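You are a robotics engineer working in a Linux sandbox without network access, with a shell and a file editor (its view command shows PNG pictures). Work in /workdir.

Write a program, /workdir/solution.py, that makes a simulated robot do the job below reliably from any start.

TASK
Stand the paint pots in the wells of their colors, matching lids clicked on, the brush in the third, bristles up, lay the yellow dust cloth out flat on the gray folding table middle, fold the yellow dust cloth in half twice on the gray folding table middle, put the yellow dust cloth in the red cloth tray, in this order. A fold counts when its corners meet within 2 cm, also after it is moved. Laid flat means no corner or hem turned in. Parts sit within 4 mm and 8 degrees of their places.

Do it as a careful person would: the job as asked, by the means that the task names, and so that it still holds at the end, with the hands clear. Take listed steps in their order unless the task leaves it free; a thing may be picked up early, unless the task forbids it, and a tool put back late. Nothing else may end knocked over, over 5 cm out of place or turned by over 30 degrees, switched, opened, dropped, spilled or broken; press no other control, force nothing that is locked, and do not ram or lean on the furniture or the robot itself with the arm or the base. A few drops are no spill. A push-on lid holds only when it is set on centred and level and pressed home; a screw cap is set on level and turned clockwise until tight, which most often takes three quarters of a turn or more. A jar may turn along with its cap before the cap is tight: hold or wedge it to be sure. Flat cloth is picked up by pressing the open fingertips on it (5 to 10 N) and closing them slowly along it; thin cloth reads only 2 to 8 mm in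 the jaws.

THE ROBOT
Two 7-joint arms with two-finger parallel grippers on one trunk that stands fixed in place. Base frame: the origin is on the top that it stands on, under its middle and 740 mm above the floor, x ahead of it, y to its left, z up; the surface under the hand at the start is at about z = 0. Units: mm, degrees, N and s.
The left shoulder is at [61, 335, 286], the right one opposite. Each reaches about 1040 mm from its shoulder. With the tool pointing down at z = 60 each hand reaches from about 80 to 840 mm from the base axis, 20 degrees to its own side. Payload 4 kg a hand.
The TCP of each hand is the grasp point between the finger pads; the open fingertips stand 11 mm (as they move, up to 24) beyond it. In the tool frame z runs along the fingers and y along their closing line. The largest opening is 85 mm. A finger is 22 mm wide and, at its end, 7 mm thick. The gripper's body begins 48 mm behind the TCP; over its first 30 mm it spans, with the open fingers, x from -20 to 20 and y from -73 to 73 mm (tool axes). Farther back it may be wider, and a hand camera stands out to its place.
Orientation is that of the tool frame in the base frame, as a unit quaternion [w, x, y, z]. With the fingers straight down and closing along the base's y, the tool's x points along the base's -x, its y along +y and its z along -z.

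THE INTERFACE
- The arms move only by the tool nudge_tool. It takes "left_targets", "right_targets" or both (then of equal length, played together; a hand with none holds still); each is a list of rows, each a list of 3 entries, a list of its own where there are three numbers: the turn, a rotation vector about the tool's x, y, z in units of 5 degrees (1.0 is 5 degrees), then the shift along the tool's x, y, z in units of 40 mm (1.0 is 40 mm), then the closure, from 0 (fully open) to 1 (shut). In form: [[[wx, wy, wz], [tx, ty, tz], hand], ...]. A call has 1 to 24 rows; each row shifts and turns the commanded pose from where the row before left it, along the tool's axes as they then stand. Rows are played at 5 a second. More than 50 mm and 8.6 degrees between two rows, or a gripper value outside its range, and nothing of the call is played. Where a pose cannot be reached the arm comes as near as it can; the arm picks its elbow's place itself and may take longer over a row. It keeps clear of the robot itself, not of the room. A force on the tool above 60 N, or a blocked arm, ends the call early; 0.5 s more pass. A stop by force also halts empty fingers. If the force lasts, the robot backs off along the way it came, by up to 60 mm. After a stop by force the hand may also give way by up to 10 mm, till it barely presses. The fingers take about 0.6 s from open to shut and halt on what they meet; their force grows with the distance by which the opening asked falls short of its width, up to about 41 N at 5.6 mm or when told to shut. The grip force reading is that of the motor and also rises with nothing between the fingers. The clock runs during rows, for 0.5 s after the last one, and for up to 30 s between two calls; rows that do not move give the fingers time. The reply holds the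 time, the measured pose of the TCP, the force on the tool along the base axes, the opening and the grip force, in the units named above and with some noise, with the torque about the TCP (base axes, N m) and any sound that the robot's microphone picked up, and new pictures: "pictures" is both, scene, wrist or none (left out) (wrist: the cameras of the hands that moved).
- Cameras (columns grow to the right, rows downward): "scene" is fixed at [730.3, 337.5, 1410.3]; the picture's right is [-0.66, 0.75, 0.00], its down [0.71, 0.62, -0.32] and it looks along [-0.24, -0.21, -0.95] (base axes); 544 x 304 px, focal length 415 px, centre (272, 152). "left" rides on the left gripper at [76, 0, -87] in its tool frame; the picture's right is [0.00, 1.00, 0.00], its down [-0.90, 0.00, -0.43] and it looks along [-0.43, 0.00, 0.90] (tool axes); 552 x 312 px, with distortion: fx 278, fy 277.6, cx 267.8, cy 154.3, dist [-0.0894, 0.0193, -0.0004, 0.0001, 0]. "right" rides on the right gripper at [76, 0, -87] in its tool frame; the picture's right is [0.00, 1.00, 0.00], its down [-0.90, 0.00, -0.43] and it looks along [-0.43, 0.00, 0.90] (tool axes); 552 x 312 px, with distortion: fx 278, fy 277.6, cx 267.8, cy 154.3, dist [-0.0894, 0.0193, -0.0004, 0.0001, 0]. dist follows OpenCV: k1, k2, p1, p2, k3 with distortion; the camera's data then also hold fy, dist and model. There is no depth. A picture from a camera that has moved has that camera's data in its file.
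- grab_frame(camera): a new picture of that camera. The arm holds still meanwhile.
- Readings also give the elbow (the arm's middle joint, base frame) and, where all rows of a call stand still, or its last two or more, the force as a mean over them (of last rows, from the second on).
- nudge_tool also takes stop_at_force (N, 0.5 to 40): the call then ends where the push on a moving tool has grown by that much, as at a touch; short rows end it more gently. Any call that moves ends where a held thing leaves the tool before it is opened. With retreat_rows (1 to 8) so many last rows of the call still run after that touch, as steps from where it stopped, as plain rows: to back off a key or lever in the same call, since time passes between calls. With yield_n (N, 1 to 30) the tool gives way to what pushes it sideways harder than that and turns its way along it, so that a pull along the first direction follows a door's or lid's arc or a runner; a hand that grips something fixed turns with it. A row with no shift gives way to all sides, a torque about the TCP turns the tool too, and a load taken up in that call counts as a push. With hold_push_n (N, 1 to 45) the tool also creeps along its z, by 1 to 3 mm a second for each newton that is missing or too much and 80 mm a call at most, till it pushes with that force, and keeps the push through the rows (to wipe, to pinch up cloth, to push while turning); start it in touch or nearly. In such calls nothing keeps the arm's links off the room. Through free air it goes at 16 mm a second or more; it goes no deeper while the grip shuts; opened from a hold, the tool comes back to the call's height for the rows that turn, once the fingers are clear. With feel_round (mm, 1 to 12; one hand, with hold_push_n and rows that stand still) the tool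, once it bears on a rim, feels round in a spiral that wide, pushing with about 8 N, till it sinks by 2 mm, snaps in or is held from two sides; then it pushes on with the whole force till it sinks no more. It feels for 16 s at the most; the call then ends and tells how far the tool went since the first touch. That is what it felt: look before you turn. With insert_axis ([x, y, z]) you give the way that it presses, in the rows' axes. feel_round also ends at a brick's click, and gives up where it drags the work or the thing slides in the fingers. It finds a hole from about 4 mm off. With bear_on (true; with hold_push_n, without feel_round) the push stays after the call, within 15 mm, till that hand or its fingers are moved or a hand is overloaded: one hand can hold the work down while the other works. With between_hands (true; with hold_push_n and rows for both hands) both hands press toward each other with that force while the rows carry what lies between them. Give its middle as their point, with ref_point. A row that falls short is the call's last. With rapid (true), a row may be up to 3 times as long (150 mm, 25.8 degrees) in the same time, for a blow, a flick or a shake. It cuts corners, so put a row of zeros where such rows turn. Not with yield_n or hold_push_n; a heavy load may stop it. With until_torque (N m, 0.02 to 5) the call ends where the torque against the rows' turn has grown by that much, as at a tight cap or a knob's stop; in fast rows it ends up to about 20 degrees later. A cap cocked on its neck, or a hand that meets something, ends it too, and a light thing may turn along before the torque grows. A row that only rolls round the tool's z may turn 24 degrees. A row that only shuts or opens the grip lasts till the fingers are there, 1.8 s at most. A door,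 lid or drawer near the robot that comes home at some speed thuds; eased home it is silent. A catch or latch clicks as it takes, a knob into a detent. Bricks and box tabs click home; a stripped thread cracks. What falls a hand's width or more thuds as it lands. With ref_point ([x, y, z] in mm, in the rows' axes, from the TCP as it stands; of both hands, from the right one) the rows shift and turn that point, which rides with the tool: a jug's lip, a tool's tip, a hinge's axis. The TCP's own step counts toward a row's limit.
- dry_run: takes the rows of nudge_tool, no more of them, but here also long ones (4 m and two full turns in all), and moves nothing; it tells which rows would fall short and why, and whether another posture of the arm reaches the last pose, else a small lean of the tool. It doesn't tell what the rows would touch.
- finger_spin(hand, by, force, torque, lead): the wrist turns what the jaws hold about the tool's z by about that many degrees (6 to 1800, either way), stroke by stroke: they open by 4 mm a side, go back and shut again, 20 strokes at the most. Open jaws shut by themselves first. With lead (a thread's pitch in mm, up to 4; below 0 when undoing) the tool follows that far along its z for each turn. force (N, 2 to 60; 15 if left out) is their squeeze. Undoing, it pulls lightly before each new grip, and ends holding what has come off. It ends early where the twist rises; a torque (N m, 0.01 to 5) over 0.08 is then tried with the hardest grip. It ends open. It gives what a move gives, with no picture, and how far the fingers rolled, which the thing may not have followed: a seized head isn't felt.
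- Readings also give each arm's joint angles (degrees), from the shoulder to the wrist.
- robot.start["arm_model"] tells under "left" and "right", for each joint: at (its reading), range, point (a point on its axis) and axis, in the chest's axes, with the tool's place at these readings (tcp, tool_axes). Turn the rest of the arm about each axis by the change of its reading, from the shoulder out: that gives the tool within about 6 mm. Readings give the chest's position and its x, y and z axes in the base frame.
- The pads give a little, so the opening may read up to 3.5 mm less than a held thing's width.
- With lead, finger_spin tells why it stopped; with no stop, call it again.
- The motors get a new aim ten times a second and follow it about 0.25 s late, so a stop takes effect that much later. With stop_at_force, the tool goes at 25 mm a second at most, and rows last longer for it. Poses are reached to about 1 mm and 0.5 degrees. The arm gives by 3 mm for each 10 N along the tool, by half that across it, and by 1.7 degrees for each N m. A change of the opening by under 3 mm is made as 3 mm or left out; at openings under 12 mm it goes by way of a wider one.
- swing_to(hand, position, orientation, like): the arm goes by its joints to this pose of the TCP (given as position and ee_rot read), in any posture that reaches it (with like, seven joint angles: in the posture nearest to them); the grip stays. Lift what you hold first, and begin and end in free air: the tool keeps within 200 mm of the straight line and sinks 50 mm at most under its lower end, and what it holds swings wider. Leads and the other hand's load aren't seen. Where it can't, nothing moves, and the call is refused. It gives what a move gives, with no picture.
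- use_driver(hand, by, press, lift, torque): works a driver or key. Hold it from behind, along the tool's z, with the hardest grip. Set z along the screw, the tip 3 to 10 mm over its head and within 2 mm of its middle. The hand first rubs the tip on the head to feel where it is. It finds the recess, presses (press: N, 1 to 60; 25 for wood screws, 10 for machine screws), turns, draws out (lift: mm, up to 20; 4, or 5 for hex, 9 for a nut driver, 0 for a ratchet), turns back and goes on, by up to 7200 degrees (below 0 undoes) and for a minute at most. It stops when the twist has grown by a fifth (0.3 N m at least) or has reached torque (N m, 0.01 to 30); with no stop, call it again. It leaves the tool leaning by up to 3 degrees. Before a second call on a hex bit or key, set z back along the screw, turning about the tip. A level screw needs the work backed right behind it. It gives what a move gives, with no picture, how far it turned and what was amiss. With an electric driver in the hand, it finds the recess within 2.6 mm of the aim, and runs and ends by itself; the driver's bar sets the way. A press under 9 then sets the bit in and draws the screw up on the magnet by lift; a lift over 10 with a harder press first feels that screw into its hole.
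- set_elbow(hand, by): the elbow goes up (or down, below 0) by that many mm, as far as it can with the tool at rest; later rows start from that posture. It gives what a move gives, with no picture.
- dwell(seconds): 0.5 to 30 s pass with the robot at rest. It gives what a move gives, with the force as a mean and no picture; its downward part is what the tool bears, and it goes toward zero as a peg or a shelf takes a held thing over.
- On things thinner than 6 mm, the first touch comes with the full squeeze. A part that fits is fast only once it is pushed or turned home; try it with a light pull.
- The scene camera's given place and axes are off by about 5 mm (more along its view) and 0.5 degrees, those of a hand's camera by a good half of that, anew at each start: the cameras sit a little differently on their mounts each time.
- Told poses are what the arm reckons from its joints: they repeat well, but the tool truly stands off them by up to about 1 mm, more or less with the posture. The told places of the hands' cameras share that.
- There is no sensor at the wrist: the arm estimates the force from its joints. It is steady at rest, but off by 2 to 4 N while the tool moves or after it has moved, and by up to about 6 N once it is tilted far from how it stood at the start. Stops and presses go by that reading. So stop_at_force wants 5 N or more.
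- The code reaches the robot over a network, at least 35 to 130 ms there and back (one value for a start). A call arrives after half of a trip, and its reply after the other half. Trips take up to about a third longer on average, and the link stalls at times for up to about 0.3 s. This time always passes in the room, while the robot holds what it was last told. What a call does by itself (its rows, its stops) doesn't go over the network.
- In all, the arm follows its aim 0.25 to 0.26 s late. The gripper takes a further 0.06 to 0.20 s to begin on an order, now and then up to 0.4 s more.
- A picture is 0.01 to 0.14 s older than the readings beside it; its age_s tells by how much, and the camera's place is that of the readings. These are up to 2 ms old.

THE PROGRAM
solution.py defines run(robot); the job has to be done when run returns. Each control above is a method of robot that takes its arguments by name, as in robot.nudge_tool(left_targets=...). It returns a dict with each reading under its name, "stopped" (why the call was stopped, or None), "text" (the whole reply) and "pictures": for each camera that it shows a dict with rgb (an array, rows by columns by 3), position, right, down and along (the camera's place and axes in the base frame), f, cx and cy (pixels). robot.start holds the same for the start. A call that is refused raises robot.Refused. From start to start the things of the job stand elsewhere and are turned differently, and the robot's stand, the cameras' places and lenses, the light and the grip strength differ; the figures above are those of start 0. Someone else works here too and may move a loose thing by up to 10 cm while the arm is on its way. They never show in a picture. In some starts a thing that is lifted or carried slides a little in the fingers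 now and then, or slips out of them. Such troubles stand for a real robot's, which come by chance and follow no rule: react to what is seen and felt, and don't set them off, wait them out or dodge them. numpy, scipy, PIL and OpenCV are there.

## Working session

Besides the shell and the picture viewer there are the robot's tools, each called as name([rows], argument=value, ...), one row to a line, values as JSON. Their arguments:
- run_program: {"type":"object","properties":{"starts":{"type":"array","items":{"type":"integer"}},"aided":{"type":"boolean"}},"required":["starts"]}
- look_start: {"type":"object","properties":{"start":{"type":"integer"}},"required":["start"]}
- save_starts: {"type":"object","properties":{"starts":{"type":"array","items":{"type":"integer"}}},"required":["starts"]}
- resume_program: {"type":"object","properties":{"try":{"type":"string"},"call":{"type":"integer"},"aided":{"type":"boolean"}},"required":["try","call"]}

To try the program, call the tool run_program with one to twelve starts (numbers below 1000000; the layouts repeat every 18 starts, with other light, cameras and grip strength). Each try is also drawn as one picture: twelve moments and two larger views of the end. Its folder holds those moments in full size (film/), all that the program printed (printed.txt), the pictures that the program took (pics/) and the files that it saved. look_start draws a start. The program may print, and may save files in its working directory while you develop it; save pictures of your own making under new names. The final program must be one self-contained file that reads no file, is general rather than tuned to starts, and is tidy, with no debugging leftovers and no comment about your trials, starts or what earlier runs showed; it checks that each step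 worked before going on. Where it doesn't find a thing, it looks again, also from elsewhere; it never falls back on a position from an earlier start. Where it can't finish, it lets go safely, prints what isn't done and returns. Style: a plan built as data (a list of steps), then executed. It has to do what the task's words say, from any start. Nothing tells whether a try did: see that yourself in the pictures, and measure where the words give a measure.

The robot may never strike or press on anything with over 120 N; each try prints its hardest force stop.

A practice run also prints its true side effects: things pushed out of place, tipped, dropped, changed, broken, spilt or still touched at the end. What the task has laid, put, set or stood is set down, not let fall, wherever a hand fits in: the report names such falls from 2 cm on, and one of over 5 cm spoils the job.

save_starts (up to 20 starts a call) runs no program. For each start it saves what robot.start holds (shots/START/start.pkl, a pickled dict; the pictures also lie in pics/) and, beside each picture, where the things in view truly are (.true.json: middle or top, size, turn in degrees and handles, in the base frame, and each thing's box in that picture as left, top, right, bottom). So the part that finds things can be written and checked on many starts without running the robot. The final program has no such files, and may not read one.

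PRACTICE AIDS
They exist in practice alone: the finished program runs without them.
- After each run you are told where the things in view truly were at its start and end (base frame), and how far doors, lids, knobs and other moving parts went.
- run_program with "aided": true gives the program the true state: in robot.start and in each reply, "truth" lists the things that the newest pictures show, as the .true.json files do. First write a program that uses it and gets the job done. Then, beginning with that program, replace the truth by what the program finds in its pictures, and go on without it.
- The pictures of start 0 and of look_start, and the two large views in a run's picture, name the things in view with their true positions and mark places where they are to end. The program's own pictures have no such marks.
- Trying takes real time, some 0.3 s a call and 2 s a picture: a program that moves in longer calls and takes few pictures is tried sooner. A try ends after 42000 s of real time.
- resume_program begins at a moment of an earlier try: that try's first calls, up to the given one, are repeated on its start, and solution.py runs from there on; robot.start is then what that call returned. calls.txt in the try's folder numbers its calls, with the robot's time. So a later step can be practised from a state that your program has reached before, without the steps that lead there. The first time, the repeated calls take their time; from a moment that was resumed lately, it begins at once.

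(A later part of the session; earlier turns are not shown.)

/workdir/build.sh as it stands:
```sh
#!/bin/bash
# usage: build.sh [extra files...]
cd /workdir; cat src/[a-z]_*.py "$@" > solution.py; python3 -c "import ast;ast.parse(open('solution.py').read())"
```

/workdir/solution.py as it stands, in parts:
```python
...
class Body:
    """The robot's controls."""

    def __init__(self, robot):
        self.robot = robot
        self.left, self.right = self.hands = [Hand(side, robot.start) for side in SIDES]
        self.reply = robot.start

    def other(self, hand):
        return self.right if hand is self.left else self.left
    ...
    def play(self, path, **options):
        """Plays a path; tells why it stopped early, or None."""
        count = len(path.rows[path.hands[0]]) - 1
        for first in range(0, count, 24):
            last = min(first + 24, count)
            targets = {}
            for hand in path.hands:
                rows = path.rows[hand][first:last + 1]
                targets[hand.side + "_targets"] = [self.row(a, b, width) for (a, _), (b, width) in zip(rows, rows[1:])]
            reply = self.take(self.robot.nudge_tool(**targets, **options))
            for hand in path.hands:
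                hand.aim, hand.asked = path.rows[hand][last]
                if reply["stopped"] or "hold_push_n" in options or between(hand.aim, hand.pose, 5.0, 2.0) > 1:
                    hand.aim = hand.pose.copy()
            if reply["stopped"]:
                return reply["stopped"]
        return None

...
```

View /workdir/v/a.png

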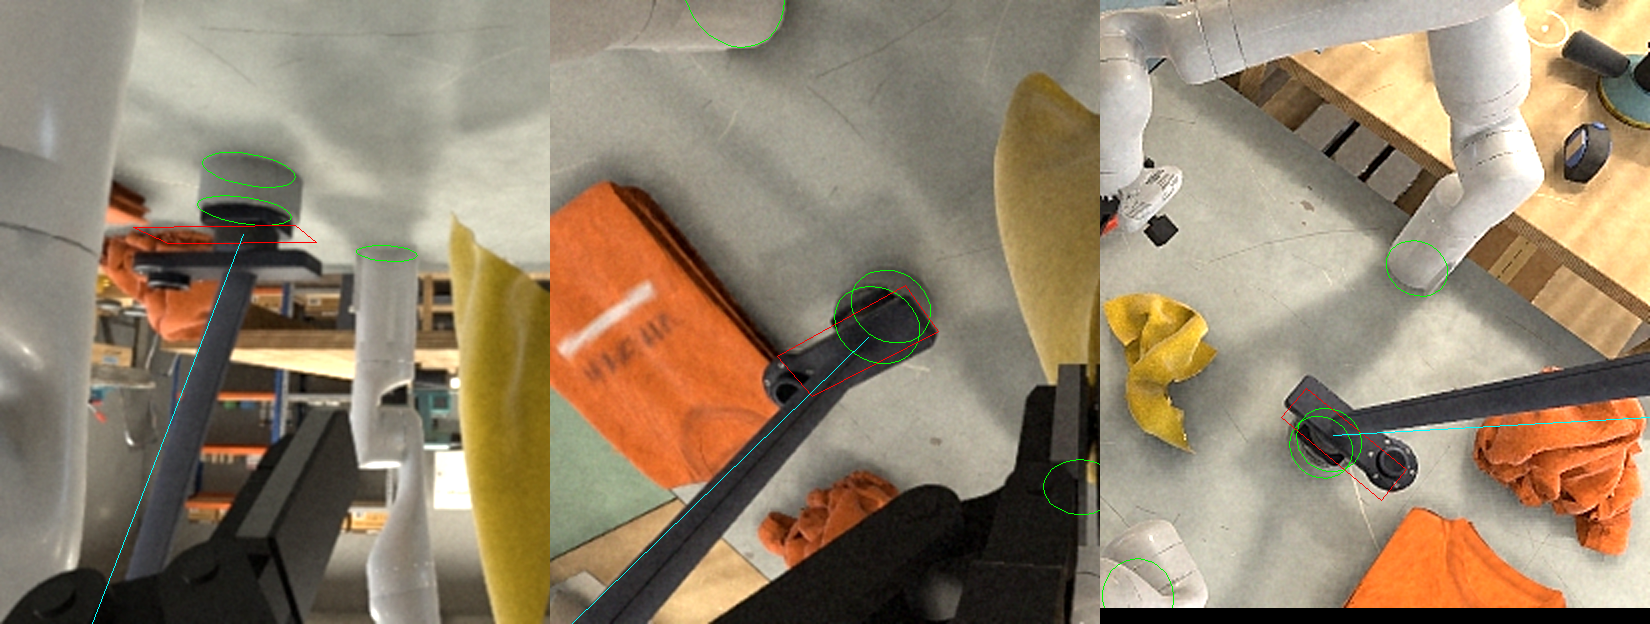

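```bash
cd /workdir; for s in 1 7 11 16; do echo == $s; grep -v "CLOTH\|TEXT \[\]" runs/005_start$s/log.txt | sed -n '10,36p' | sed 's/ err \[[^]]*\]//; s/  */ /g' | cut -c1-150 | grep -v "^ [lr] .* w 85" | awk 'NR>=4' | head -24 | grep -A2 "hold_push\|stop_at\|stopped\|TEXT" | grep -v "^--"; done
```

```text
== 1
[16.3] rows 4 real 13.2 {'hold_push_n': 7} 
 l [ 394.9 60. 23.8 -106.5 -0. -0.2] F [0.1 2.4 7. ] w 40.3 q [175 -68 107 111 74 67 6]
 r [210.7 5.2 23.8 -36.3 0.4 0.1] F [ 0.3 -1. 6.3] w 40.0 q [ 54 38 -16 121 25 24 -126]
[23.3] rows 4 real 78.7 {'hold_push_n': 7} 
 l [ 394.8 59.3 25.6 -106.8 0.1 -0.1] F [-0.8 1.3 6.7] w 4.5 q [175 -68 106 111 74 68 6]
 r [211.3 6.1 25.5 -36. 0.2 0.3] F [1.3 0.9 6.2] w 2.8 q [ 54 38 -16 121 25 24 -126]
[29.9] rows 9 real 15.3 {'stop_at_force': 6} stopped in row 6 (right hand): the force on the tool changed by as much as was asked; the commanded pose 
 l [229.6 183.3 379.7 -44.9 0.2 -0.2] F [ 0.4 -2.5 -0.1] w 2.5 q [127 -31 46 105 22 96 -37]
 r [230.9 -82. 381.3 45. -0.3 0. ] F [0.6 2.2 0.8] w 2.8 q [ 14 -1 -40 94 -1 87 -9]
== 7
[15.8] rows 4 real 12.7 {'hold_push_n': 7} 
 l [ 363.9 103.8 23.5 -116.3 -2. -3.8] F [ 9.1 20.7 8.4] w 41.6 q [170 -58 116 122 69 49 20]
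 r [230.5 58.8 24.5 -22.1 2.4 3.4] F [-11.6 -17.5 6. ] w 40.3 q [ 66 39 0 115 3 22 -92]
[22.7] rows 4 real 93.9 {'hold_push_n': 7} 
 l [ 364.5 103.1 25.6 -116.1 -2. -4.4] F [11.3 17. 13. ] w 5.9 q [169 -58 116 122 69 49 20]
 r [230.7 61.4 26.4 -22. 2.4 4. ] F [-11.1 -18.3 7. ] w 3.3 q [ 66 38 -1 115 3 22 -91]
[26.7] rows 13 real 53.1 stopped in row 6 (right hand): the arm was blocked (hand on the other arm); the commanded pose is now the meas
 l [ 343.7 90.7 161.8 -113.6 -4. -8.6] F [-0.5 -0.1 -0.9] w 2.0 q [158 -47 95 117 47 61 30]
 r [208. 51.4 173.6 -19.6 -1.5 3.4] F [-0.2 -0.2 -1.7] w 3.3 q [105 27 54 109 -31 56 -56]
 TEXT ['stops so far: 1']
[29.3] rows 9 real 21.1 stopped in row 9 (left hand): the held thing left the tool; the commanded pose is now the measured one
 l [228.8 214.5 380.7 -44.6 0.1 0.2] F [-0.1 -1. -0.3] w 0.0 q [103 -26 39 106 16 94 -21]
 r [230.4 -14. 381.3 45. -0.3 -0.4] F [-0.6 0.1 -0.9] w 2.6 q [101 7 46 87 -5 88 -10]
 TEXT ['stops so far: 1']
[31.8] rows 10 real 28.4 {'stop_at_force': 6} 
 l [230.2 259.8 379.6 -45. 0. 0.1] F [-1.6 -0.6 -0.8] w 0.0 q [100 -32 37 108 19 98 -20]
 r [229.4 -60.2 379.8 45. 0.1 0. ] F [-0.4 2.2 -2. ] w 2.6 q [102 -1 44 94 0 87 -13]
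 TEXT ['stops so far: 1']
SPAN 320.0009999984375
[39.3] rows 24 real 75.8 
 TEXT ['stops so far: 1']
== 11
[15.8] rows 4 real 13.6 {'hold_push_n': 7} 
 l [ 379.7 126.8 24. -129.2 -0.2 0.1] F [0.1 2.2 7.7] w 40.5 q [ 44 38 16 120 -23 26 119]
 r [200. 145. 23.6 121.4 0.3 0.1] F [-1.2 0.7 5.7] w 40.5 q [ 66 46 -11 96 14 39 36]
[22.8] rows 4 real 73.8 {'hold_push_n': 7} 
 l [ 379.6 127.5 25.8 -129.4 -0.1 0.3] F [-0.7 4.6 7.5] w 3.2 q [ 44 37 16 120 -22 26 119]
 r [201. 146.2 25.4 121.3 0.3 0.3] F [-0.1 1.8 6. ] w 3.7 q [ 66 46 -12 96 14 39 36]
[29.3] rows 9 real 16.5 {'stop_at_force': 6} stopped in row 6 (right hand): the force on the tool changed by as much as was asked; the commanded pose 
 l [228.3 232.6 377.8 -45.2 0.5 -0.3] F [ 1.2 1.9 -0.9] w 1.6 q [ 64 -20 21 108 7 90 1]
 r [229.6 -30.4 378.5 225. -0.3 -0.4] F [ 0.3 1.4 -2.9] w 2.8 q [ 22 7 -44 88 5 88 159]
== 16
[16.2] rows 4 real 18.6 {'hold_push_n': 7} 
 l [244.1 128.9 26. -75.7 -0.8 -1.1] F [ 8.8 13.4 7. ] w 39.6 q [ 46 31 1 139 -10 10 40]
 r [149.9 47.5 26. -34.4 1.1 1.5] F [-11.2 -10.9 6.4] w 40.0 q [ 71 37 -8 119 14 23 -125]
[27.5] rows 4 real 172.4 {'hold_push_n': 7} 
 l [241.7 127.4 27.4 -74.7 -0.7 -1.1] F [3.3 7.1 6.6] w 2.4 q [ 47 31 1 139 -10 10 39]
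 r [153.4 50.4 25.3 -35.5 0.7 1.3] F [-4. -6.6 6.9] w 0.8 q [ 70 38 -8 118 14 24 -125]
[40.0] rows 11 real 40.8 {'stop_at_force': 6} 
 l [229.5 212.2 380.3 -44.7 -0.7 0.5] F [-1. 1.3 1.5] w 2.4 q [ -46 36 -132 104 26 102 -42]
 r [ 229.9 -110.5 380.8 44.9 0.3 -0.7] F [-0.7 -0.3 0.6] w 0.0 q [ 30 -4 -21 97 -1 88 -5]
```

```bash
cd /workdir
cat > src/a_core.py <<'E'
import itertools
import math

import cv2
import numpy as np
from scipy import ndimage, optimize
from scipy.spatial.transform import Rotation

FULL_OPEN = 85.0
CAMERA_TILT = 25.5
CAMERA_PLACE = np.array([76.0, 0.0, -87.0])
WRIST_TO_TCP = 309.5
GIVE = 0.3                      # mm that the arm gives along the tool for each newton


class Trouble(Exception):
    """A step cannot go on as planned."""


# ---------------------------------------------------------------- geometry
# A hand's pose is seven numbers: x, y, z of the TCP, the heading of the tool's x (the camera's side),
# the lean of the fingers toward the base's x and y, in degrees, and the opening.

def unit(v):
    v = np.asarray(v, float)
    return v / max(np.linalg.norm(v), 1e-9)


def apart(a, b):
    return float(np.linalg.norm(np.asarray(a)[:2] - np.asarray(b)[:2]))


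def heading(degrees):
    return np.array([math.cos(math.radians(degrees)), math.sin(math.radians(degrees))])


def bearing(v):
    return math.degrees(math.atan2(v[1], v[0]))


def wrap(degrees, period=360.0):
    return (degrees + period / 2) % period - period / 2


def across(v):
    return np.array([-v[1], v[0]])


def spun(v, degrees):
    """Vectors in the plane, turned anticlockwise."""
    c, s = heading(degrees)
    return np.asarray(v, float) @ np.array([[c, s], [-s, c]])


def pose(xy, z, yaw, lean=(0.0, 0.0), opening=FULL_OPEN):
    return np.array([xy[0], xy[1], z, yaw, lean[0], lean[1], opening], float)


def axes_of(p):
    """The tool's axes, as columns, for one pose or an array of poses."""
    flat = np.radians(np.reshape(p, (-1, 7))[:, 3:6])
    zero = np.zeros(len(flat))
    c, s = np.cos(flat[:, 0]), np.sin(flat[:, 0])
    upright = np.stack([c, s, zero, s, -c, zero, zero, zero, zero - 1], 1).reshape(-1, 3, 3)
    lean = Rotation.from_rotvec(np.c_[flat[:, 2], -flat[:, 1], zero]).as_matrix()
    return (lean @ upright).reshape(np.shape(p)[:-1] + (3, 3))


def pose_of(position, axes, near_yaw, opening):
    z = axes[:, 2]
    lean = unit(z[:2]) * math.degrees(math.acos(np.clip(-z[2], -1, 1)))
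    upright = Rotation.from_rotvec([-lean[1], lean[0], 0.0], degrees=True).as_matrix() @ axes
    return pose(position, position[2], near_yaw + wrap(bearing(upright[:, 0]) - near_yaw), lean, opening)


def moved(p, dxy=(0.0, 0.0), dz=0.0, opening=None):
    p = p + np.array([dxy[0], dxy[1], dz, 0, 0, 0, 0.0])
    if opening is not None:
        p[6] = opening
    return p


def tip_reach(opening):
    """How far the fingertips stand beyond the TCP at this opening."""
    return 24.0 - 0.935 * (56.94 - np.sqrt(57.15 ** 2 - (opening / 2 - 4.9) ** 2))


def tip_pose(xy, z, yaw, lean=(0.0, 0.0), opening=0.0):
    """The pose that puts the middle between the fingertips at this place."""
    p = pose(xy, z, yaw, lean, opening)
    p[:3] -= axes_of(p)[:, 2] * tip_reach(opening)
    return p


def tip_of(p):
    return p[:3] + axes_of(p)[:, 2] * tip_reach(p[6])


def view_pose(xy, height, yaw, tilt=CAMERA_TILT, opening=FULL_OPEN):
    """The pose whose camera looks at this place from this height: straight down at the full tilt."""
    p = pose(np.asarray(xy)[:2] + heading(yaw) * height * math.tan(math.radians(CAMERA_TILT - tilt)),
             height, yaw, heading(yaw) * tilt, opening)
    p[:3] -= axes_of(p) @ CAMERA_PLACE
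    return p


def rows_between(a, b, step=45.0, angle=8.0):
    d = b - a
    return max(np.linalg.norm(d[:3]) / step, math.hypot(d[3], 1.3 * np.linalg.norm(d[4:6])) / angle)


# ---------------------------------------------------------------- the arms

class Kinematics:
    """An arm's joints, worked for many postures at once."""

    def __init__(self, model, chest, chest_axes, sign):
        frame = np.array(chest_axes, float).T
        self.sign = sign
        self.rest = np.radians(model["at"])
        self.limits = np.array(model["range"], float)
        self.points = np.array(model["point"]) @ frame.T + chest
        self.axes = np.array([unit(a) for a in model["axis"]]) @ frame.T
        self.skews = np.array([np.cross(np.eye(3), a) for a in self.axes])
        self.tcp = frame @ model["tcp"] + chest
        self.tool = Rotation.from_matrix(frame @ np.array(model["tool_axes"]).T).as_matrix()
        self.foot, self.shoulder = self.points[0], self.points[1]
        self.upper = np.linalg.norm(self.points[3] - self.points[1])
        self.fore = np.linalg.norm(self.points[5] - self.points[3])

    def forward(self, q):
        """For each posture: the TCP, the tool's axes, and each joint's point and axis."""
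        rot, shift = np.tile(np.eye(3), (len(q), 1, 1)), np.zeros((len(q), 3))
        points, axes = np.empty((len(q), 7, 3)), np.empty((len(q), 7, 3))
        for i, skew in enumerate(self.skews):
            points[:, i], axes[:, i] = rot @ self.points[i] + shift, rot @ self.axes[i]
            angle = (q[:, i] - self.rest[i])[:, None, None]
            rot = rot @ (np.eye(3) + np.sin(angle) * skew + (1 - np.cos(angle)) * (skew @ skew))
            shift = points[:, i] - rot @ self.points[i]
        return rot @ self.tcp + shift, rot @ self.tool, points, axes

    def follow(self, q, poses, rounds=3):
        """The postures that the least joint motion reaches, their joints' points, and the misses in mm."""
        goal, q = axes_of(poses), q.copy()
        for left in range(rounds, -1, -1):
            tcp, tool, points, axes = self.forward(q)
            twist = np.cross(tool, goal, axis=1).sum(2) / 2
            miss = np.c_[poses[:, :3] - tcp, 200 * twist]
            size = np.linalg.norm(miss, axis=1)
            if not left or size.max() < 1:
                return q, points, size
            jac = np.concatenate([np.cross(axes, tcp[:, None] - points), 200 * axes], 2)
            miss *= np.minimum(1, 120 / np.maximum(size, 1e-6))[:, None]
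            q += (jac @ np.linalg.solve(jac.transpose(0, 2, 1) @ jac + 60 * np.eye(6), miss[..., None]))[..., 0]

    def upright(self, poses):
        """The postures with the elbow up that reach these poses."""
        z = axes_of(poses)[:, :, 2]
        arm = poses[:, :3] - WRIST_TO_TCP * z - self.shoulder
        span = np.clip(np.linalg.norm(arm, axis=1), abs(self.upper - self.fore) + 1, self.upper + self.fore - 1)
        azimuth = np.arctan2(arm[:, 1], arm[:, 0])
        lift = np.arctan2(np.hypot(arm[:, 0], arm[:, 1]), arm[:, 2]) - np.arccos(
            (self.upper ** 2 + span ** 2 - self.fore ** 2) / (2 * self.upper * span))
        bend = np.arccos((span ** 2 - self.upper ** 2 - self.fore ** 2) / (2 * self.upper * self.fore))
        pitch = np.arctan2(z[:, 0] * np.cos(azimuth) + z[:, 1] * np.sin(azimuth), z[:, 2]) % (2 * np.pi)
        roll = -self.sign * (np.radians(poses[:, 3]) - azimuth)
        q = np.c_[-self.sign * azimuth, lift, 0 * lift, bend, 0 * lift, pitch - lift - bend, roll]
        return self.follow(q, poses, 12)[0]


class Hand:
    """One arm: its model, its newest readings and the pose that it was last told."""

    def __init__(self, side, start):
        self.side = side
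        self.sign = 1 if side == "left" else -1
        self.model = Kinematics(start["arm_model"][side], np.array(start["chest position"]), start["chest axes"],
                                self.sign)
        self.read(start)
        self.aim = moved(self.pose, opening=FULL_OPEN)

    def read(self, reply):
        def get(name):
            return np.array(reply[f"{self.side}_{name}"], float)

        w, x, y, z = get("ee_rot")
        self.joints = np.radians(get("joint angles"))
        self.force = get("wrist_force")
        self.opening = float(get("gripper_width"))
        rolled = self.joints.copy()
        rolled[[4, 6]] = 0
        axes = self.model.forward(rolled[None])[3][0]
        yaw = wrap(bearing(axes[5]) - 90) - self.sign * math.degrees(
            self.joints[6] + self.joints[4] * math.cos(self.joints[5]))
        self.pose = pose_of(get("position"), Rotation.from_quat([x, y, z, w]).as_matrix(), yaw, self.opening)

    def outward(self, xy):
        """The heading from the shoulder to this place: the middle of the wrist's range there."""
        return bearing(np.asarray(xy)[:2] - self.model.shoulder[:2])

    def yaws(self, xy, yaw, period=180.0):
        """The headings, whole periods from this one, that lie in the wrist's range at this place."""
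        middle = self.outward(xy)
        first = middle + wrap(yaw - middle, period)
        count = int(180 / period) + 1
        return [first + k * period for k in range(-count, count + 1) if abs(first + k * period - middle) < 165]


class Path:
    """Rows for one hand or both, gathered before they are played."""

    def __init__(self, *hands):
        self.hands = hands
        self.rows = {hand: [hand.aim] for hand in hands}

    def ends(self):
        return [self.rows[hand][-1] for hand in self.hands]

    def to(self, *goals, speed=220.0, rows=1):
        """Straight on to one pose for each hand, at most at this speed in mm/s."""
        count = max([rows] + [math.ceil(rows_between(a, b, speed / 5) - 1e-6) for a, b in zip(self.ends(), goals)])
        for hand, start, goal in zip(self.hands, self.ends(), goals):
            self.rows[hand] += [start + (goal - start) * i / count for i in range(1, count + 1)]
        return self

    def through(self, keys, **how):
        """On through a list of poses for each hand."""
        for goals in zip(*keys):
            self.to(*goals, **how)
        return self

    def up(self, dz, **how):
        return self.to(*[moved(p, dz=dz) for p in self.ends()], **how)

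    def grip(self, opening, rows=1):
        return self.to(*[moved(p, opening=opening) for p in self.ends()], rows=rows)

    def wait(self, rows):
        return self.to(*self.ends(), rows=rows)
E
cat > src/b_plan.py <<'E'


# ---------------------------------------------------------------- rehearsing a motion

# Balls that cover the hand, in the tool's axes: x, y when shut, y gained for each mm of opening, z, radius.
FINGER_BALLS = np.array([(x, s * y, s * 0.5, z, r) for s in (-1, 1) for x, y, z, r in (
    (-6, 3, -5, 5), (6, 3, -5, 5), (-5, 5, -18, 7), (5, 5, -18, 7), (0, 9, -32, 11), (0, 16, -48, 15))])
PALM_BALLS = np.array([(0, -41, -0.14, -68, 22), (0, 41, 0.14, -68, 22), (0, 0, 0, -75, 28), (0, 0, 0, -115, 44),
                       (0, 0, 0, -160, 46), (0, 0, 0, -210, 46), (0, 0, 0, -260, 48), (0, 0, 0, -310, 54),
                       (78, 0, 0, -97, 33), (45, 0, 0, -120, 30)])
HAND_BALLS = np.vstack([FINGER_BALLS, PALM_BALLS])
COLUMN_HEIGHTS = np.arange(30.0, 300, 50)
BALL_RADII = np.r_[HAND_BALLS[:, 4], [48.0] * 4, [54.0] * 6, [52.0] * len(COLUMN_HEIGHTS)]
OUTER = slice(0, len(HAND_BALLS))
COARSE = np.r_[4, 10, len(FINGER_BALLS):len(BALL_RADII)]
COARSE_RADII = BALL_RADII[COARSE] + np.r_[18, 18, [0] * (len(COARSE) - 2)]
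# The robot's own middle: its foot, the plate on it, the mast and the head.
TRUNK_BALLS = np.array([(0, 0, 15, 54), (45, 0, 98, 36), (0, 0, 98, 40), (-50, 0, 98, 40), (-100, 0, 98, 45)]
                       + [(-0.27 * z, 0, 100 + z, 32) for z in range(40, 800, 45)] + [(-220, 0, 950, 130)], float)


def hand_balls(poses):
    opening = poses[..., 6, None]
    z = HAND_BALLS[:, 3] + (np.arange(len(HAND_BALLS)) < len(FINGER_BALLS)) * tip_reach(opening)
    local = np.stack([HAND_BALLS[:, 0] + 0 * z, HAND_BALLS[:, 1] + HAND_BALLS[:, 2] * opening, z], -1)
    return poses[..., None, :3] + local @ np.swapaxes(axes_of(poses), -1, -2)


def arm_balls(model, poses, points):
    shoulder, elbow, wrist = (points[..., i, None, :] for i in (1, 3, 5))
    column = np.c_[np.tile(model.foot[:2], (len(COLUMN_HEIGHTS), 1)), COLUMN_HEIGHTS]
    return np.concatenate([hand_balls(poses),
                           wrist + (elbow - wrist) * np.linspace(0.2, 0.8, 4)[:, None],
                           elbow + (shoulder - elbow) * np.linspace(0, 0.85, 6)[:, None],
                           np.broadcast_to(column, poses.shape[:-1] + column.shape)], -2)


def gap_between(a, a_radii, b, b_radii):
    """The least gap between two sets of balls, over all leading axes."""
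    square = (a ** 2).sum(-1)[..., :, None] + (b ** 2).sum(-1)[..., None, :] - 2 * a @ np.swapaxes(b, -1, -2)
    return (np.sqrt(np.maximum(square, 0)) - a_radii[:, None] - b_radii).min((-1, -2))


def block(a, b, radius, height):
    """Something that stands on the table: a line in the plane, a radius round it, and its height."""
    return np.array([a[0], a[1], b[0], b[1], radius, height], float)


def plan_gap(xy, blocks):
    """How far each point lies from each block's outline, seen from above."""
    start, line = blocks[:, :2], blocks[:, 2:4] - blocks[:, :2]
    offset = np.asarray(xy)[..., None, :2] - start
    along = np.clip((offset * line).sum(-1) / np.maximum((line ** 2).sum(-1), 1e-9), 0, 1)
    return np.linalg.norm(offset - along[..., None] * line, axis=-1) - blocks[:, 4]


def block_gap(balls, radii, blocks):
    if not len(blocks):
        return np.full(balls.shape[:-2], 1e3)
    blocks = np.array(blocks)
    side, above = plan_gap(balls, blocks), balls[..., 2, None] - blocks[:, 5]
    gap = np.hypot(np.maximum(side, 0), np.maximum(above, 0)) + np.minimum(np.maximum(side, above), 0)
    return (gap - radii[:, None]).min((-1, -2))


def squeeze(margin, hard, easy):
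    """A cost that is nothing with an easy margin, 1 at the hard limit and forbidding beyond it."""
    short = np.maximum(easy - margin, 0) / (easy - hard)
    return np.where(margin < hard, FORBIDDEN * short, short ** 2)


FORBIDDEN = 100.0


class Rehearsal:
    """Ways that one hand might go, each a list of key poses, tried on the arm's model."""

    def __init__(self, hand, ways, blocks, from_here=False, steps=3):
        self.ways = np.array(ways)
        model = hand.model
        share = np.arange(1, steps + 1)[:, None] / steps
        legs = self.ways[:, :-1, None] + np.diff(self.ways, axis=1)[:, :, None] * share
        poses = np.concatenate([self.ways[:, :1], legs.reshape(len(ways), -1, 7)], 1)
        q = np.tile(hand.joints, (len(ways), 1)) if from_here else model.upright(poses[:, 0])
        joints, points, misses = [], [], []
        for i in range(poses.shape[1]):
            q, at, miss = model.follow(q, poses[:, i], 6)
            joints.append(q), points.append(at), misses.append(miss)
        self.joints = np.degrees(np.stack(joints, 1))
        balls = arm_balls(model, poses, np.stack(points, 1))
        self.balls = balls[:, :, COARSE]
        room = np.minimum(self.joints - model.limits[:, 0], model.limits[:, 1] - self.joints).min(1)
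        own = len(BALL_RADII) - len(COLUMN_HEIGHTS) - 1
        self.parts = {
            "reach": squeeze(-np.max(misses, 0), -6.0, -2.0),
            "joints": squeeze(room, np.array([8, 8, 8, 2.5, 8, 3, 7]), np.array([40, 30, 60, 14, 50, 15, 35])).sum(1),
            "trunk": squeeze(gap_between(self.balls, COARSE_RADII, TRUNK_BALLS[:, :3], TRUNK_BALLS[:, 3]).min(1), 8, 35),
            "column": squeeze(gap_between(balls[:, :, OUTER], BALL_RADII[OUTER], balls[:, :, own:],
                                          BALL_RADII[own:]).min(1), 15, 45),
            "things": 3 * squeeze(block_gap(balls[:, :, OUTER], BALL_RADII[OUTER], blocks).min(1), 1.5, 14),
            "table": squeeze((balls[:, :, len(FINGER_BALLS):own, 2] - BALL_RADII[len(FINGER_BALLS):own]).min((1, 2)), 8, 25)}
        self.cost = sum(self.parts.values())

    def clear_of(self, balls):
        return squeeze(gap_between(self.balls, COARSE_RADII, balls, COARSE_RADII).min(1), 12, 50)


class Body:
    """The robot's controls."""

    def __init__(self, robot):
        self.robot = robot
        self.left, self.right = self.hands = [Hand(side, robot.start) for side in ("left", "right")]
        self.reply = robot.start
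        self.heard = ""
        self.blocks = lambda: []

    def other(self, hand):
        return self.right if hand is self.left else self.left

    def take(self, reply):
        self.reply = reply
        self.heard += reply["text"]
        for hand in self.hands:
            hand.read(reply)
        return reply["stopped"]

    @staticmethod
    def row(a, b):
        axes = axes_of(a)
        spin = Rotation.from_matrix(axes.T @ axes_of(b)).as_rotvec(degrees=True) / 5
        return [spin.tolist(), (axes.T @ (b[:3] - a[:3]) / 40).tolist(), float(np.clip(1 - b[6] / FULL_OPEN, 0, 1))]

    def play(self, path, **options):
        """Plays a path; tells why it stopped early, or None."""
        count = len(path.rows[path.hands[0]]) - 1
        for first in range(0, count, 24):
            rows = {hand: path.rows[hand][first:first + 25] for hand in path.hands}
            targets = {hand.side + "_targets": [self.row(a, b) for a, b in zip(poses, poses[1:])]
                       for hand, poses in rows.items()}
            stopped = self.take(self.robot.nudge_tool(**targets, **options))
            for hand, poses in rows.items():
                hand.aim = poses[-1]
                if stopped or "hold_push_n" in options or rows_between(hand.aim, hand.pose, 1.6, 1.0) > 1:
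                    down = axes_of(hand.pose)[:, 2]
                    load = -float(hand.force @ down)
                    hand.aim = moved(hand.pose, opening=hand.aim[6])
                    hand.aim[:3] += down * GIVE * (load if load > 4 and not stopped else 0)
            if stopped:
                return stopped
        return None

    def standing(self, hand):
        """The balls that cover an arm where it is."""
        return arm_balls(hand.model, hand.pose[None], hand.model.forward(hand.joints[None])[2])[0, COARSE]

    def choose(self, hand, ways, extra=0.0, blocks=None, from_here=False, alone=True):
        """The best of the ways for one hand, its cost and its number."""
        trial = Rehearsal(hand, ways, self.blocks() if blocks is None else blocks, from_here)
        cost = trial.cost + extra
        if not alone:
            cost = cost + trial.clear_of(self.standing(self.other(hand)))
        best = int(np.argmin(cost))
        return trial.ways[best], float(cost[best]), best

    def choose_both(self, ways, extras=(0.0, 0.0), from_here=False, keep=12):
        """The best pair of ways for the left and the right hand, its cost and their numbers."""
        trials = [Rehearsal(hand, some, self.blocks(), from_here) for hand, some in zip(self.hands, ways)]
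        costs = [trial.cost + extra for trial, extra in zip(trials, extras)]
        left, right = (np.argsort(cost)[:keep] for cost in costs)
        gaps = gap_between(trials[0].balls[left, None], COARSE_RADII, trials[1].balls[None, right], COARSE_RADII)
        total = costs[0][left, None] + costs[1][right] + 2 * squeeze(gaps.min(2), 10, 45)
        i, j = np.unravel_index(np.argmin(total), total.shape)
        return (trials[0].ways[left[i]], trials[1].ways[right[j]]), float(total[i, j]), (int(left[i]), int(right[j]))

    def swing(self, hand, goal):
        """Goes by the joints to this pose, with the elbow up."""
        x, y, z, w = Rotation.from_matrix(axes_of(goal)).as_quat()
        like = np.degrees(hand.model.upright(goal[None])[0])
        try:
            stopped = self.take(self.robot.swing_to(hand=hand.side, position=goal[:3].tolist(),
                                                    orientation=[w, x, y, z], like=like.tolist()))
        except self.robot.Refused as refusal:
            return str(refusal)
        hand.aim = moved(hand.pose, opening=hand.aim[6])
        return stopped

    def rest_pose(self, hand):
        return pose((340, 400) if hand is self.left else (300, -250), 260, 0 if hand is self.left else 20)

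    def direct(self, goals):
        """The cost of going straight to the goals, and whether that leaves an elbow askew."""
        trials = {hand: Rehearsal(hand, [[hand.aim, goal]], self.blocks(), True, 10) for hand, goal in goals.items()}
        cost = 0.0
        for hand, trial in trials.items():
            other = self.other(hand)
            cost += trial.cost[0] + trial.clear_of(trials[other].balls if other in trials else self.standing(other))[0]
        return cost, [hand for hand, trial in trials.items() if abs(trial.joints[0, -1, 2]) > 22]

    def travel(self, goals):
        """Takes the hands through free air to these poses, each of which lies well above the things."""
        low = [hand for hand in goals if tip_of(hand.aim)[2] < SAFE_HEIGHT - 12 and apart(hand.aim, goals[hand]) > 40]
        if low:
            self.play(Path(*low).to(*[moved(hand.aim, dz=SAFE_HEIGHT - tip_of(hand.aim)[2]) for hand in low]))
        goals = dict(goals)
        for hand, goal in list(goals.items()):
            other = self.other(hand)
            if other not in goals and Rehearsal(hand, [[hand.aim, goal]], [], True, 10).clear_of(self.standing(other))[0] > 0.1:
                self.travel({other: self.rest_pose(other)}) if apart(other.aim, self.rest_pose(other)) > 20 else None
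        cost, askew = self.direct(goals)
        if cost < FORBIDDEN and not askew:
            stopped = self.play(Path(*goals).to(*goals.values()))
        else:
            stopped = self.swing_all(goals)
        if stopped:
            raise Trouble(f"the way is barred: {stopped}")

    def swing_all(self, goals):
        if len(goals) == 2:
            def met(hand):
                return Rehearsal(hand, [[hand.aim, goals[hand]]], [], False, 10).clear_of(self.standing(self.other(hand)))[0]

            order = sorted(goals, key=met)
            if met(order[0]) > 0.1:
                self.swing(order[1], self.rest_pose(order[1]))
            goals = {hand: goals[hand] for hand in order}
        for hand, goal in goals.items():
            stopped = self.swing(hand, moved(goal, dz=max(0.0, SAFE_HEIGHT + 30 - tip_of(goal)[2])))
            if stopped:
                return stopped
        return self.play(Path(*goals).to(*goals.values()))


SAFE_HEIGHT = 130.0
E
cat > src/dev.py <<'E'

# ---------------------------------------------------------------- DEV
import pickle, time, os
np.set_printoptions(precision=1, suppress=True, linewidth=200)
_play, _swing = Body.play, Body.swing
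START = int(os.getcwd().split('start')[-1].split('_')[0]) if 'start' in os.getcwd().split('/')[-1] else -1
def log(*a):
    with open('log.txt', 'a') as f: print(*a, file=f)
def _state(self, h, want):
    log('    ', h.side[0], ' '.join(f'{v:.1f}' for v in h.pose), '| err', ' '.join(f'{v:.1f}' for v in (h.pose - want)[:4]), '| F', ' '.join(f'{v:.1f}' for v in h.force), '| q', *np.degrees(h.joints).round().astype(int))
def _text(self):
    extra = [l for l in self.reply['text'].split('\n') if not l.startswith(('left', 'right', 'chest', 'clock', 'stopped', 'stops so'))]
    if extra: log('     TEXT', extra)
def _logged(self, path, **o):
    t = time.time(); want = dict(zip(path.hands, path.ends()))
    r = _play(self, path, **o)
    log(f"[{self.reply['clock']:.1f}] rows {len(path.rows[path.hands[0]])-1} real {time.time()-t:.0f} {o or ''} {(r or '')[:110]}")
    for h in path.hands: _state(self, h, want[h])
    _text(self)
    return r
def _swung(self, hand, goal):
    t = time.time(); r = _swing(self, hand, goal)
    log(f"[{self.reply['clock']:.1f}] SWING real {time.time()-t:.0f} {r or ''}"); _state(self, hand, goal); _text(self)
    return r
Body.play, Body.swing = _logged, _swung
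SHOTS = []
def truth(body, camera='scene', tag=''):
    r = body.robot.grab_frame(camera=camera)
    T = {t['name']: t for t in r.get('truth', [])}
    SHOTS.append(dict(tag=tag, camera=camera, pic=r['pictures'][camera], truth=T, opening={h.side: h.opening for h in body.hands}))
    pickle.dump(SHOTS, open('shots.pkl', 'wb'))
    c = T.get('yellow dust cloth')
    if c: log('CLOTH', tag, np.array(c['own_corners']).astype(int).tolist(), 'open', c['lies_open'], 'top', c['top_z'])
    return T
def corners(body, camera='scene', tag=''):
    return np.array(truth(body, camera, tag)['yellow dust cloth']['own_corners'])
E
cat > /tmp/a.py <<'E'
import pickle,time,numpy as np
exec(open('/workdir/src/a_core.py').read()+open('/workdir/src/b_plan.py').read())
np.set_printoptions(precision=1, suppress=True, linewidth=200)
class R: pass
for s in (0,3,6):
    r=R(); r.start=pickle.load(open(f'/workdir/shots/{s}/start.pkl','rb')); b=Body(r)
    print(b.left.pose,b.right.pose,np.degrees(b.left.joints))
for h in b.hands:
    P=np.array([pose((350,-40),24,61),pose((300,100),24,-45,(10,-15)),view_pose((470,320),560,0),pose((230,190*h.sign),380,-45*h.sign)])
    q=h.model.upright(P); print(np.degrees(q), h.model.follow(q,P)[2])
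    for qq,p in zip(q,P):
        x,y,z,w=Rotation.from_matrix(axes_of(p)).as_quat()
        h.read({h.side+'_ee_rot':[w,x,y,z],h.side+'_joint angles':np.degrees(qq),h.side+'_wrist_force':[0,0,0],h.side+'_gripper_width':85,h.side+'_position':p[:3]}); print(h.pose-p)
t=time.time()
ways=[[pose((300,100),150,y),pose((300,100),24,y),pose((300,100),150,y),pose((100,150),380,y-40),pose((380,150),24,y-40)] for y in np.linspace(-200,100,60)]
T=Rehearsal(b.left,ways,[block((400,0),(400,-200),3,30)]*8); print(time.time()-t); print({k:v[::6].round(2) for k,v in T.parts.items()})
t=time.time(); print(b.choose_both([ways,[[p*[1,-1,1,-1,1,1,1] for p in w] for w in ways]])[1:],time.time()-t)
E
python3 /tmp/a.py
```

```text
[503.  494.3 257.2 180.    0.    0.   85.2] [375.9  -9.2 336.4 179.9  -0.1   0.   85.2] [   7.9   28.5   44.8   85.5  -20.4   74.4 -141. ]
[ 449.8  305.3  315.6 -180.     0.1    0.    85.2] [372.7 -47.9 349.1 180.    0.    0.   85.2] [-46.2  29.  -77.4  90.3  28.5  83.6 147. ]
[225.2 765.  297.9 180.    0.    0.   85.1] [372.1  48.7 246.9 180.1  -0.1  -0.   85.1] [ -71.9   22.3   -3.8   80.2    1.5   77.5 -112. ]
[[  51.7   43.5    0.   101.5   -0.    35.  -112.7]
 [  32.5   35.    -8.   145.     3.1  -16.9    3.6]
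 [   2.3   -9.2    0.3   94.3    1.    69.4   -2.2]
 [  39.   -12.9   -0.1  104.1   -0.    88.8    5.9]] [0. 0. 0. 0.]
[0. 0. 0. 0. 0. 0. 0.]
[ 0.  0.  0.  0. -0.  0.  0.]
[ 0.  0.  0. -0.  0.  0.  0.]
[ 0.  0.  0.  0.  0. -0.  0.]
[[  44.7   39.1   -0.1  113.5    0.2   27.5   16. ]
 [  75.    51.4    9.2   85.9    9.4   53.8 -119.9]
 [  79.2   41.6   28.2   37.7   -0.7   90.2  -53.9]
 [  40.5  -12.9    1.   104.1    0.2   88.8    5.5]] [  0.    0.  117.6   0. ]
[0. 0. 0. 0. 0. 0. 0.]
[ 0.  0.  0.  0. -0.  0.  0.]
[0. 0. 0. 0. 0. 0. 0.]
[0. 0. 0. 0. 0. 0. 0.]
0.03880763053894043
{'reach': array([0., 0., 0., 0., 0., 0., 0., 0., 0., 0.]), 'joints': array([287.6, 178.6,   0.5,   0. ,   0. ,   0. ,   0. ,   0. ,   0. ,   0. ]), 'trunk': array([0., 0., 0., 0., 0., 0., 0., 0., 0., 0.]), 'column': array([0., 0., 0., 0., 0., 0., 0., 0., 0., 0.]), 'things': array([0., 0., 0., 0., 0., 0., 0., 0., 0., 0.]), 'table': array([0., 0., 0., 0., 0., 0., 0., 0., 0., 0.])}
(0.2595280934672663, (31, 20)) 0.07754254341125488
```

```bash
cd /workdir; cat > src/x1.py <<'E'
def tray_blocks(t):
    c = np.array(t['centre'][:2]); P = c + spun(np.array([[1, 1], [1, -1], [-1, -1], [-1, 1]]) * [110, 95], t['yaw'])
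    return [block(P[i], P[i - 1], 3, 30) for i in range(4)]

def pinch(b, hands, ways, held=False):
    b.travel({h: w[0] for h, w in zip(hands, ways)})
    low = [w[1] for w in ways]
    b.play(Path(*hands).to(*[moved(p, dz=16) for p in low]).to(*[moved(p, dz=1.5) for p in low], rows=2))
    b.play(Path(*hands).wait(4), hold_push_n=7)
    if held:
        b.play(Path(*hands).grip(14, 2).grip(0), hold_push_n=7)
    else:
        p = Path(*hands); w0 = low[0][6]; starts = p.ends()
        for w in np.linspace(w0, 0, 8)[1:]:
            p.to(*[moved(s, dz=tip_reach(w) - tip_reach(w0), opening=w) for s in starts])
        b.play(p.wait(3))

def pinch_options(h, xy, inward, opening=40, devs=(0, -20, 20), leans=(0, -12, 12)):
    out = []
    for dev in devs:
        for yaw in h.yaws(xy, inward + dev + 90):
            for lean in leans:
                low = tip_pose(xy, 1.5, yaw, heading(yaw) * lean, opening)
                out.append(([moved(low, dz=135), low], yaw, (dev / 30) ** 2 + (lean / 15) ** 2))
    return out

def run(robot):
    b = Body(robot); L, R = b.hands; hands = (L, R)
    T = {t['name']: t for t in robot.start['truth']}
    C = np.array(T['yellow dust cloth']['own_corners']); c = np.array(T['yellow dust cloth']['centre'])
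    mid = np.array(T['pot holder']['centre'][:2]) - (400, 34)
    b.blocks = lambda: tray_blocks(T['red cloth tray'])
    V = {0: 0, 12: 1, 10: 2, 5: 3, 9: 0, 13: 1, 17: 2, 8: 3, 30: 4, 28: 5, 27: 4, 23: 5}[START]
    y0 = mid[1] - 40; xh = 88; Lh = 330
    spots = [C[k, :2] + unit(c[:2] - C[k, :2]) * 20 for k in (3, 2)]
    ways, extras = [], []
    for h, k, xy in zip(hands, (3, 2), spots):
        inward = bearing(c[:2] - C[k, :2]); ws, ex = [], []
        for keys, yaw, cost in pinch_options(h, xy, inward):
            fin = yaw + wrap(-135 * h.sign - inward)
            at = lambda x, z, half=121: tip_pose((x, y0 + h.sign * half), z, fin)
            ws.append(keys + [moved(keys[1], dz=130, opening=0), at(200, 360, 100), at(xh, 340), at(xh + 10, 285), at(xh + Lh - 75, 35), at(xh + Lh - 45, 8), at(xh + Lh - 18, 3)]); ex.append(cost)
        ways.append(ws); extras.append(np.array(ex))
    W, cost, idx = b.choose_both(ways, extras); log('COST', cost)
    pinch(b, hands, W, held=V % 2)
    b.play(Path(L, R).through([w[2:5] for w in W]).wait(2).through([w[5:7] for w in W], speed=170).through([w[7:] for w in W], speed=80))
    def release(hands, w=44):
        b.play(Path(*hands).grip(w, 2).up(50, speed=120).up(80))
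    def look(tag, at=(230, y0)):
        b.travel({L: b.rest_pose(L), R: view_pose(np.array(at) + heading(30) * -30, 470, 30)})
        return corners(b, 'right', tag)
    release(hands)
    C = look('flat'); c = C.mean(0)
    # fold 1
    ways, extras = [], []
    u = unit((C[3] + C[2] - C[0] - C[1])[:2]); a = bearing(u); v = across(u)
    for h, k in zip(hands, (3, 2)):
        if V in (0, 1):
            inward = a - 135 * h.sign; xy = C[k, :2] + heading(inward) * 20; inset = np.array([14, 14])
        else:
            inward = a + 180; inset = np.array([16, 18]); xy = C[k, :2] - u * inset[0] - v * h.sign * inset[1]
        ws, ex = [], []
        for keys, yaw, cost in pinch_options(h, xy, inward, devs=(0,), leans=(0,)):
            fin = yaw - (90 * h.sign if V == 1 else 0)
            lean = u * {3: 25, 4: 40, 5: -20}.get(V, 0)
            ws.append(keys + [tip_pose(xy + u * 10, 150, (yaw + fin) / 2), tip_pose(xy - u * 80, 115, fin, lean / 2), tip_pose(xy - u * 150, 10, fin, lean)]); ex.append(cost)
        ways.append(ws); extras.append(np.array(ex))
    W, cost, idx = b.choose_both(ways, extras); log('COST', cost)
    pinch(b, hands, W, held=V % 2)
    b.play(Path(L, R).through([w[2:3] for w in W], speed=120).wait(2))
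    C = corners(b, 'left', 'apex'); truth(b, 'right', 'apex')
    u = unit(across(C[1, :2] - C[0, :2])); v = across(u)
    ends = [C[k, :2] + u * inset[0] - v * h.sign * inset[1] for h, k in zip(hands, (0, 1))]
    p = Path(L, R)
    for dx, z, f in ((85, 115, .5), (15, 40, 1), (0, 8, 1)):
        p.to(*[tip_pose(e + u * dx, z + (0.3 * np.linalg.norm(w[-1][4:6]) if z < 10 else 0), w[-1][3], w[-1][4:6] * f) for e, w in zip(ends, W)], speed=130)
    b.play(p.wait(1)); truth(b, 'left', 'placed')
    release(hands, 36)
    C = look('fold1', (300, y0)); print('V', V, 'fold1', (C[3] - C[0]).round(), (C[2] - C[1]).round())
    # fold 2, one hand, right side over to the left
    h = R
    edge = (C[1, :2] + C[2, :2]) / 2; goal = (C[0, :2] + C[3, :2]) / 2; v = unit(goal - edge); u = -across(v)
    op = 40 if V < 3 else 56; ins = op / 2 - 4
    xy = edge + u * 68 + v * ins; end = goal + u * 68 - v * ins
    ws = []
    for keys, yaw, cost in pinch_options(h, xy, bearing(v), op, devs=(0,), leans=(0,)):
        lean = -v * (25 if V % 2 else 0)
        ws.append(keys + [tip_pose(xy + v * 25, 55, yaw), tip_pose((xy + end) / 2, 105, yaw, lean / 2), tip_pose(end - v * 25, 60, yaw, lean), tip_pose(end, 14 + (V % 2) * 6, yaw, lean)])
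    w, cost, _ = b.choose(h, ws); log('COST', cost)
    pinch(b, [h], [w], held=V % 2)
    b.play(Path(h).through([w[2:4]], speed=130)); truth(b, 'right', 'apex2')
    b.play(Path(h).through([w[4:]], speed=130).wait(1)); truth(b, 'right', 'placed2')
    release([h], op)
    C = look('fold2', (300, y0 + 60)); print('fold2', (C - C[0]).round().tolist())
E
./build.sh src/dev.py src/x1.py
```

```text
(no output)
```

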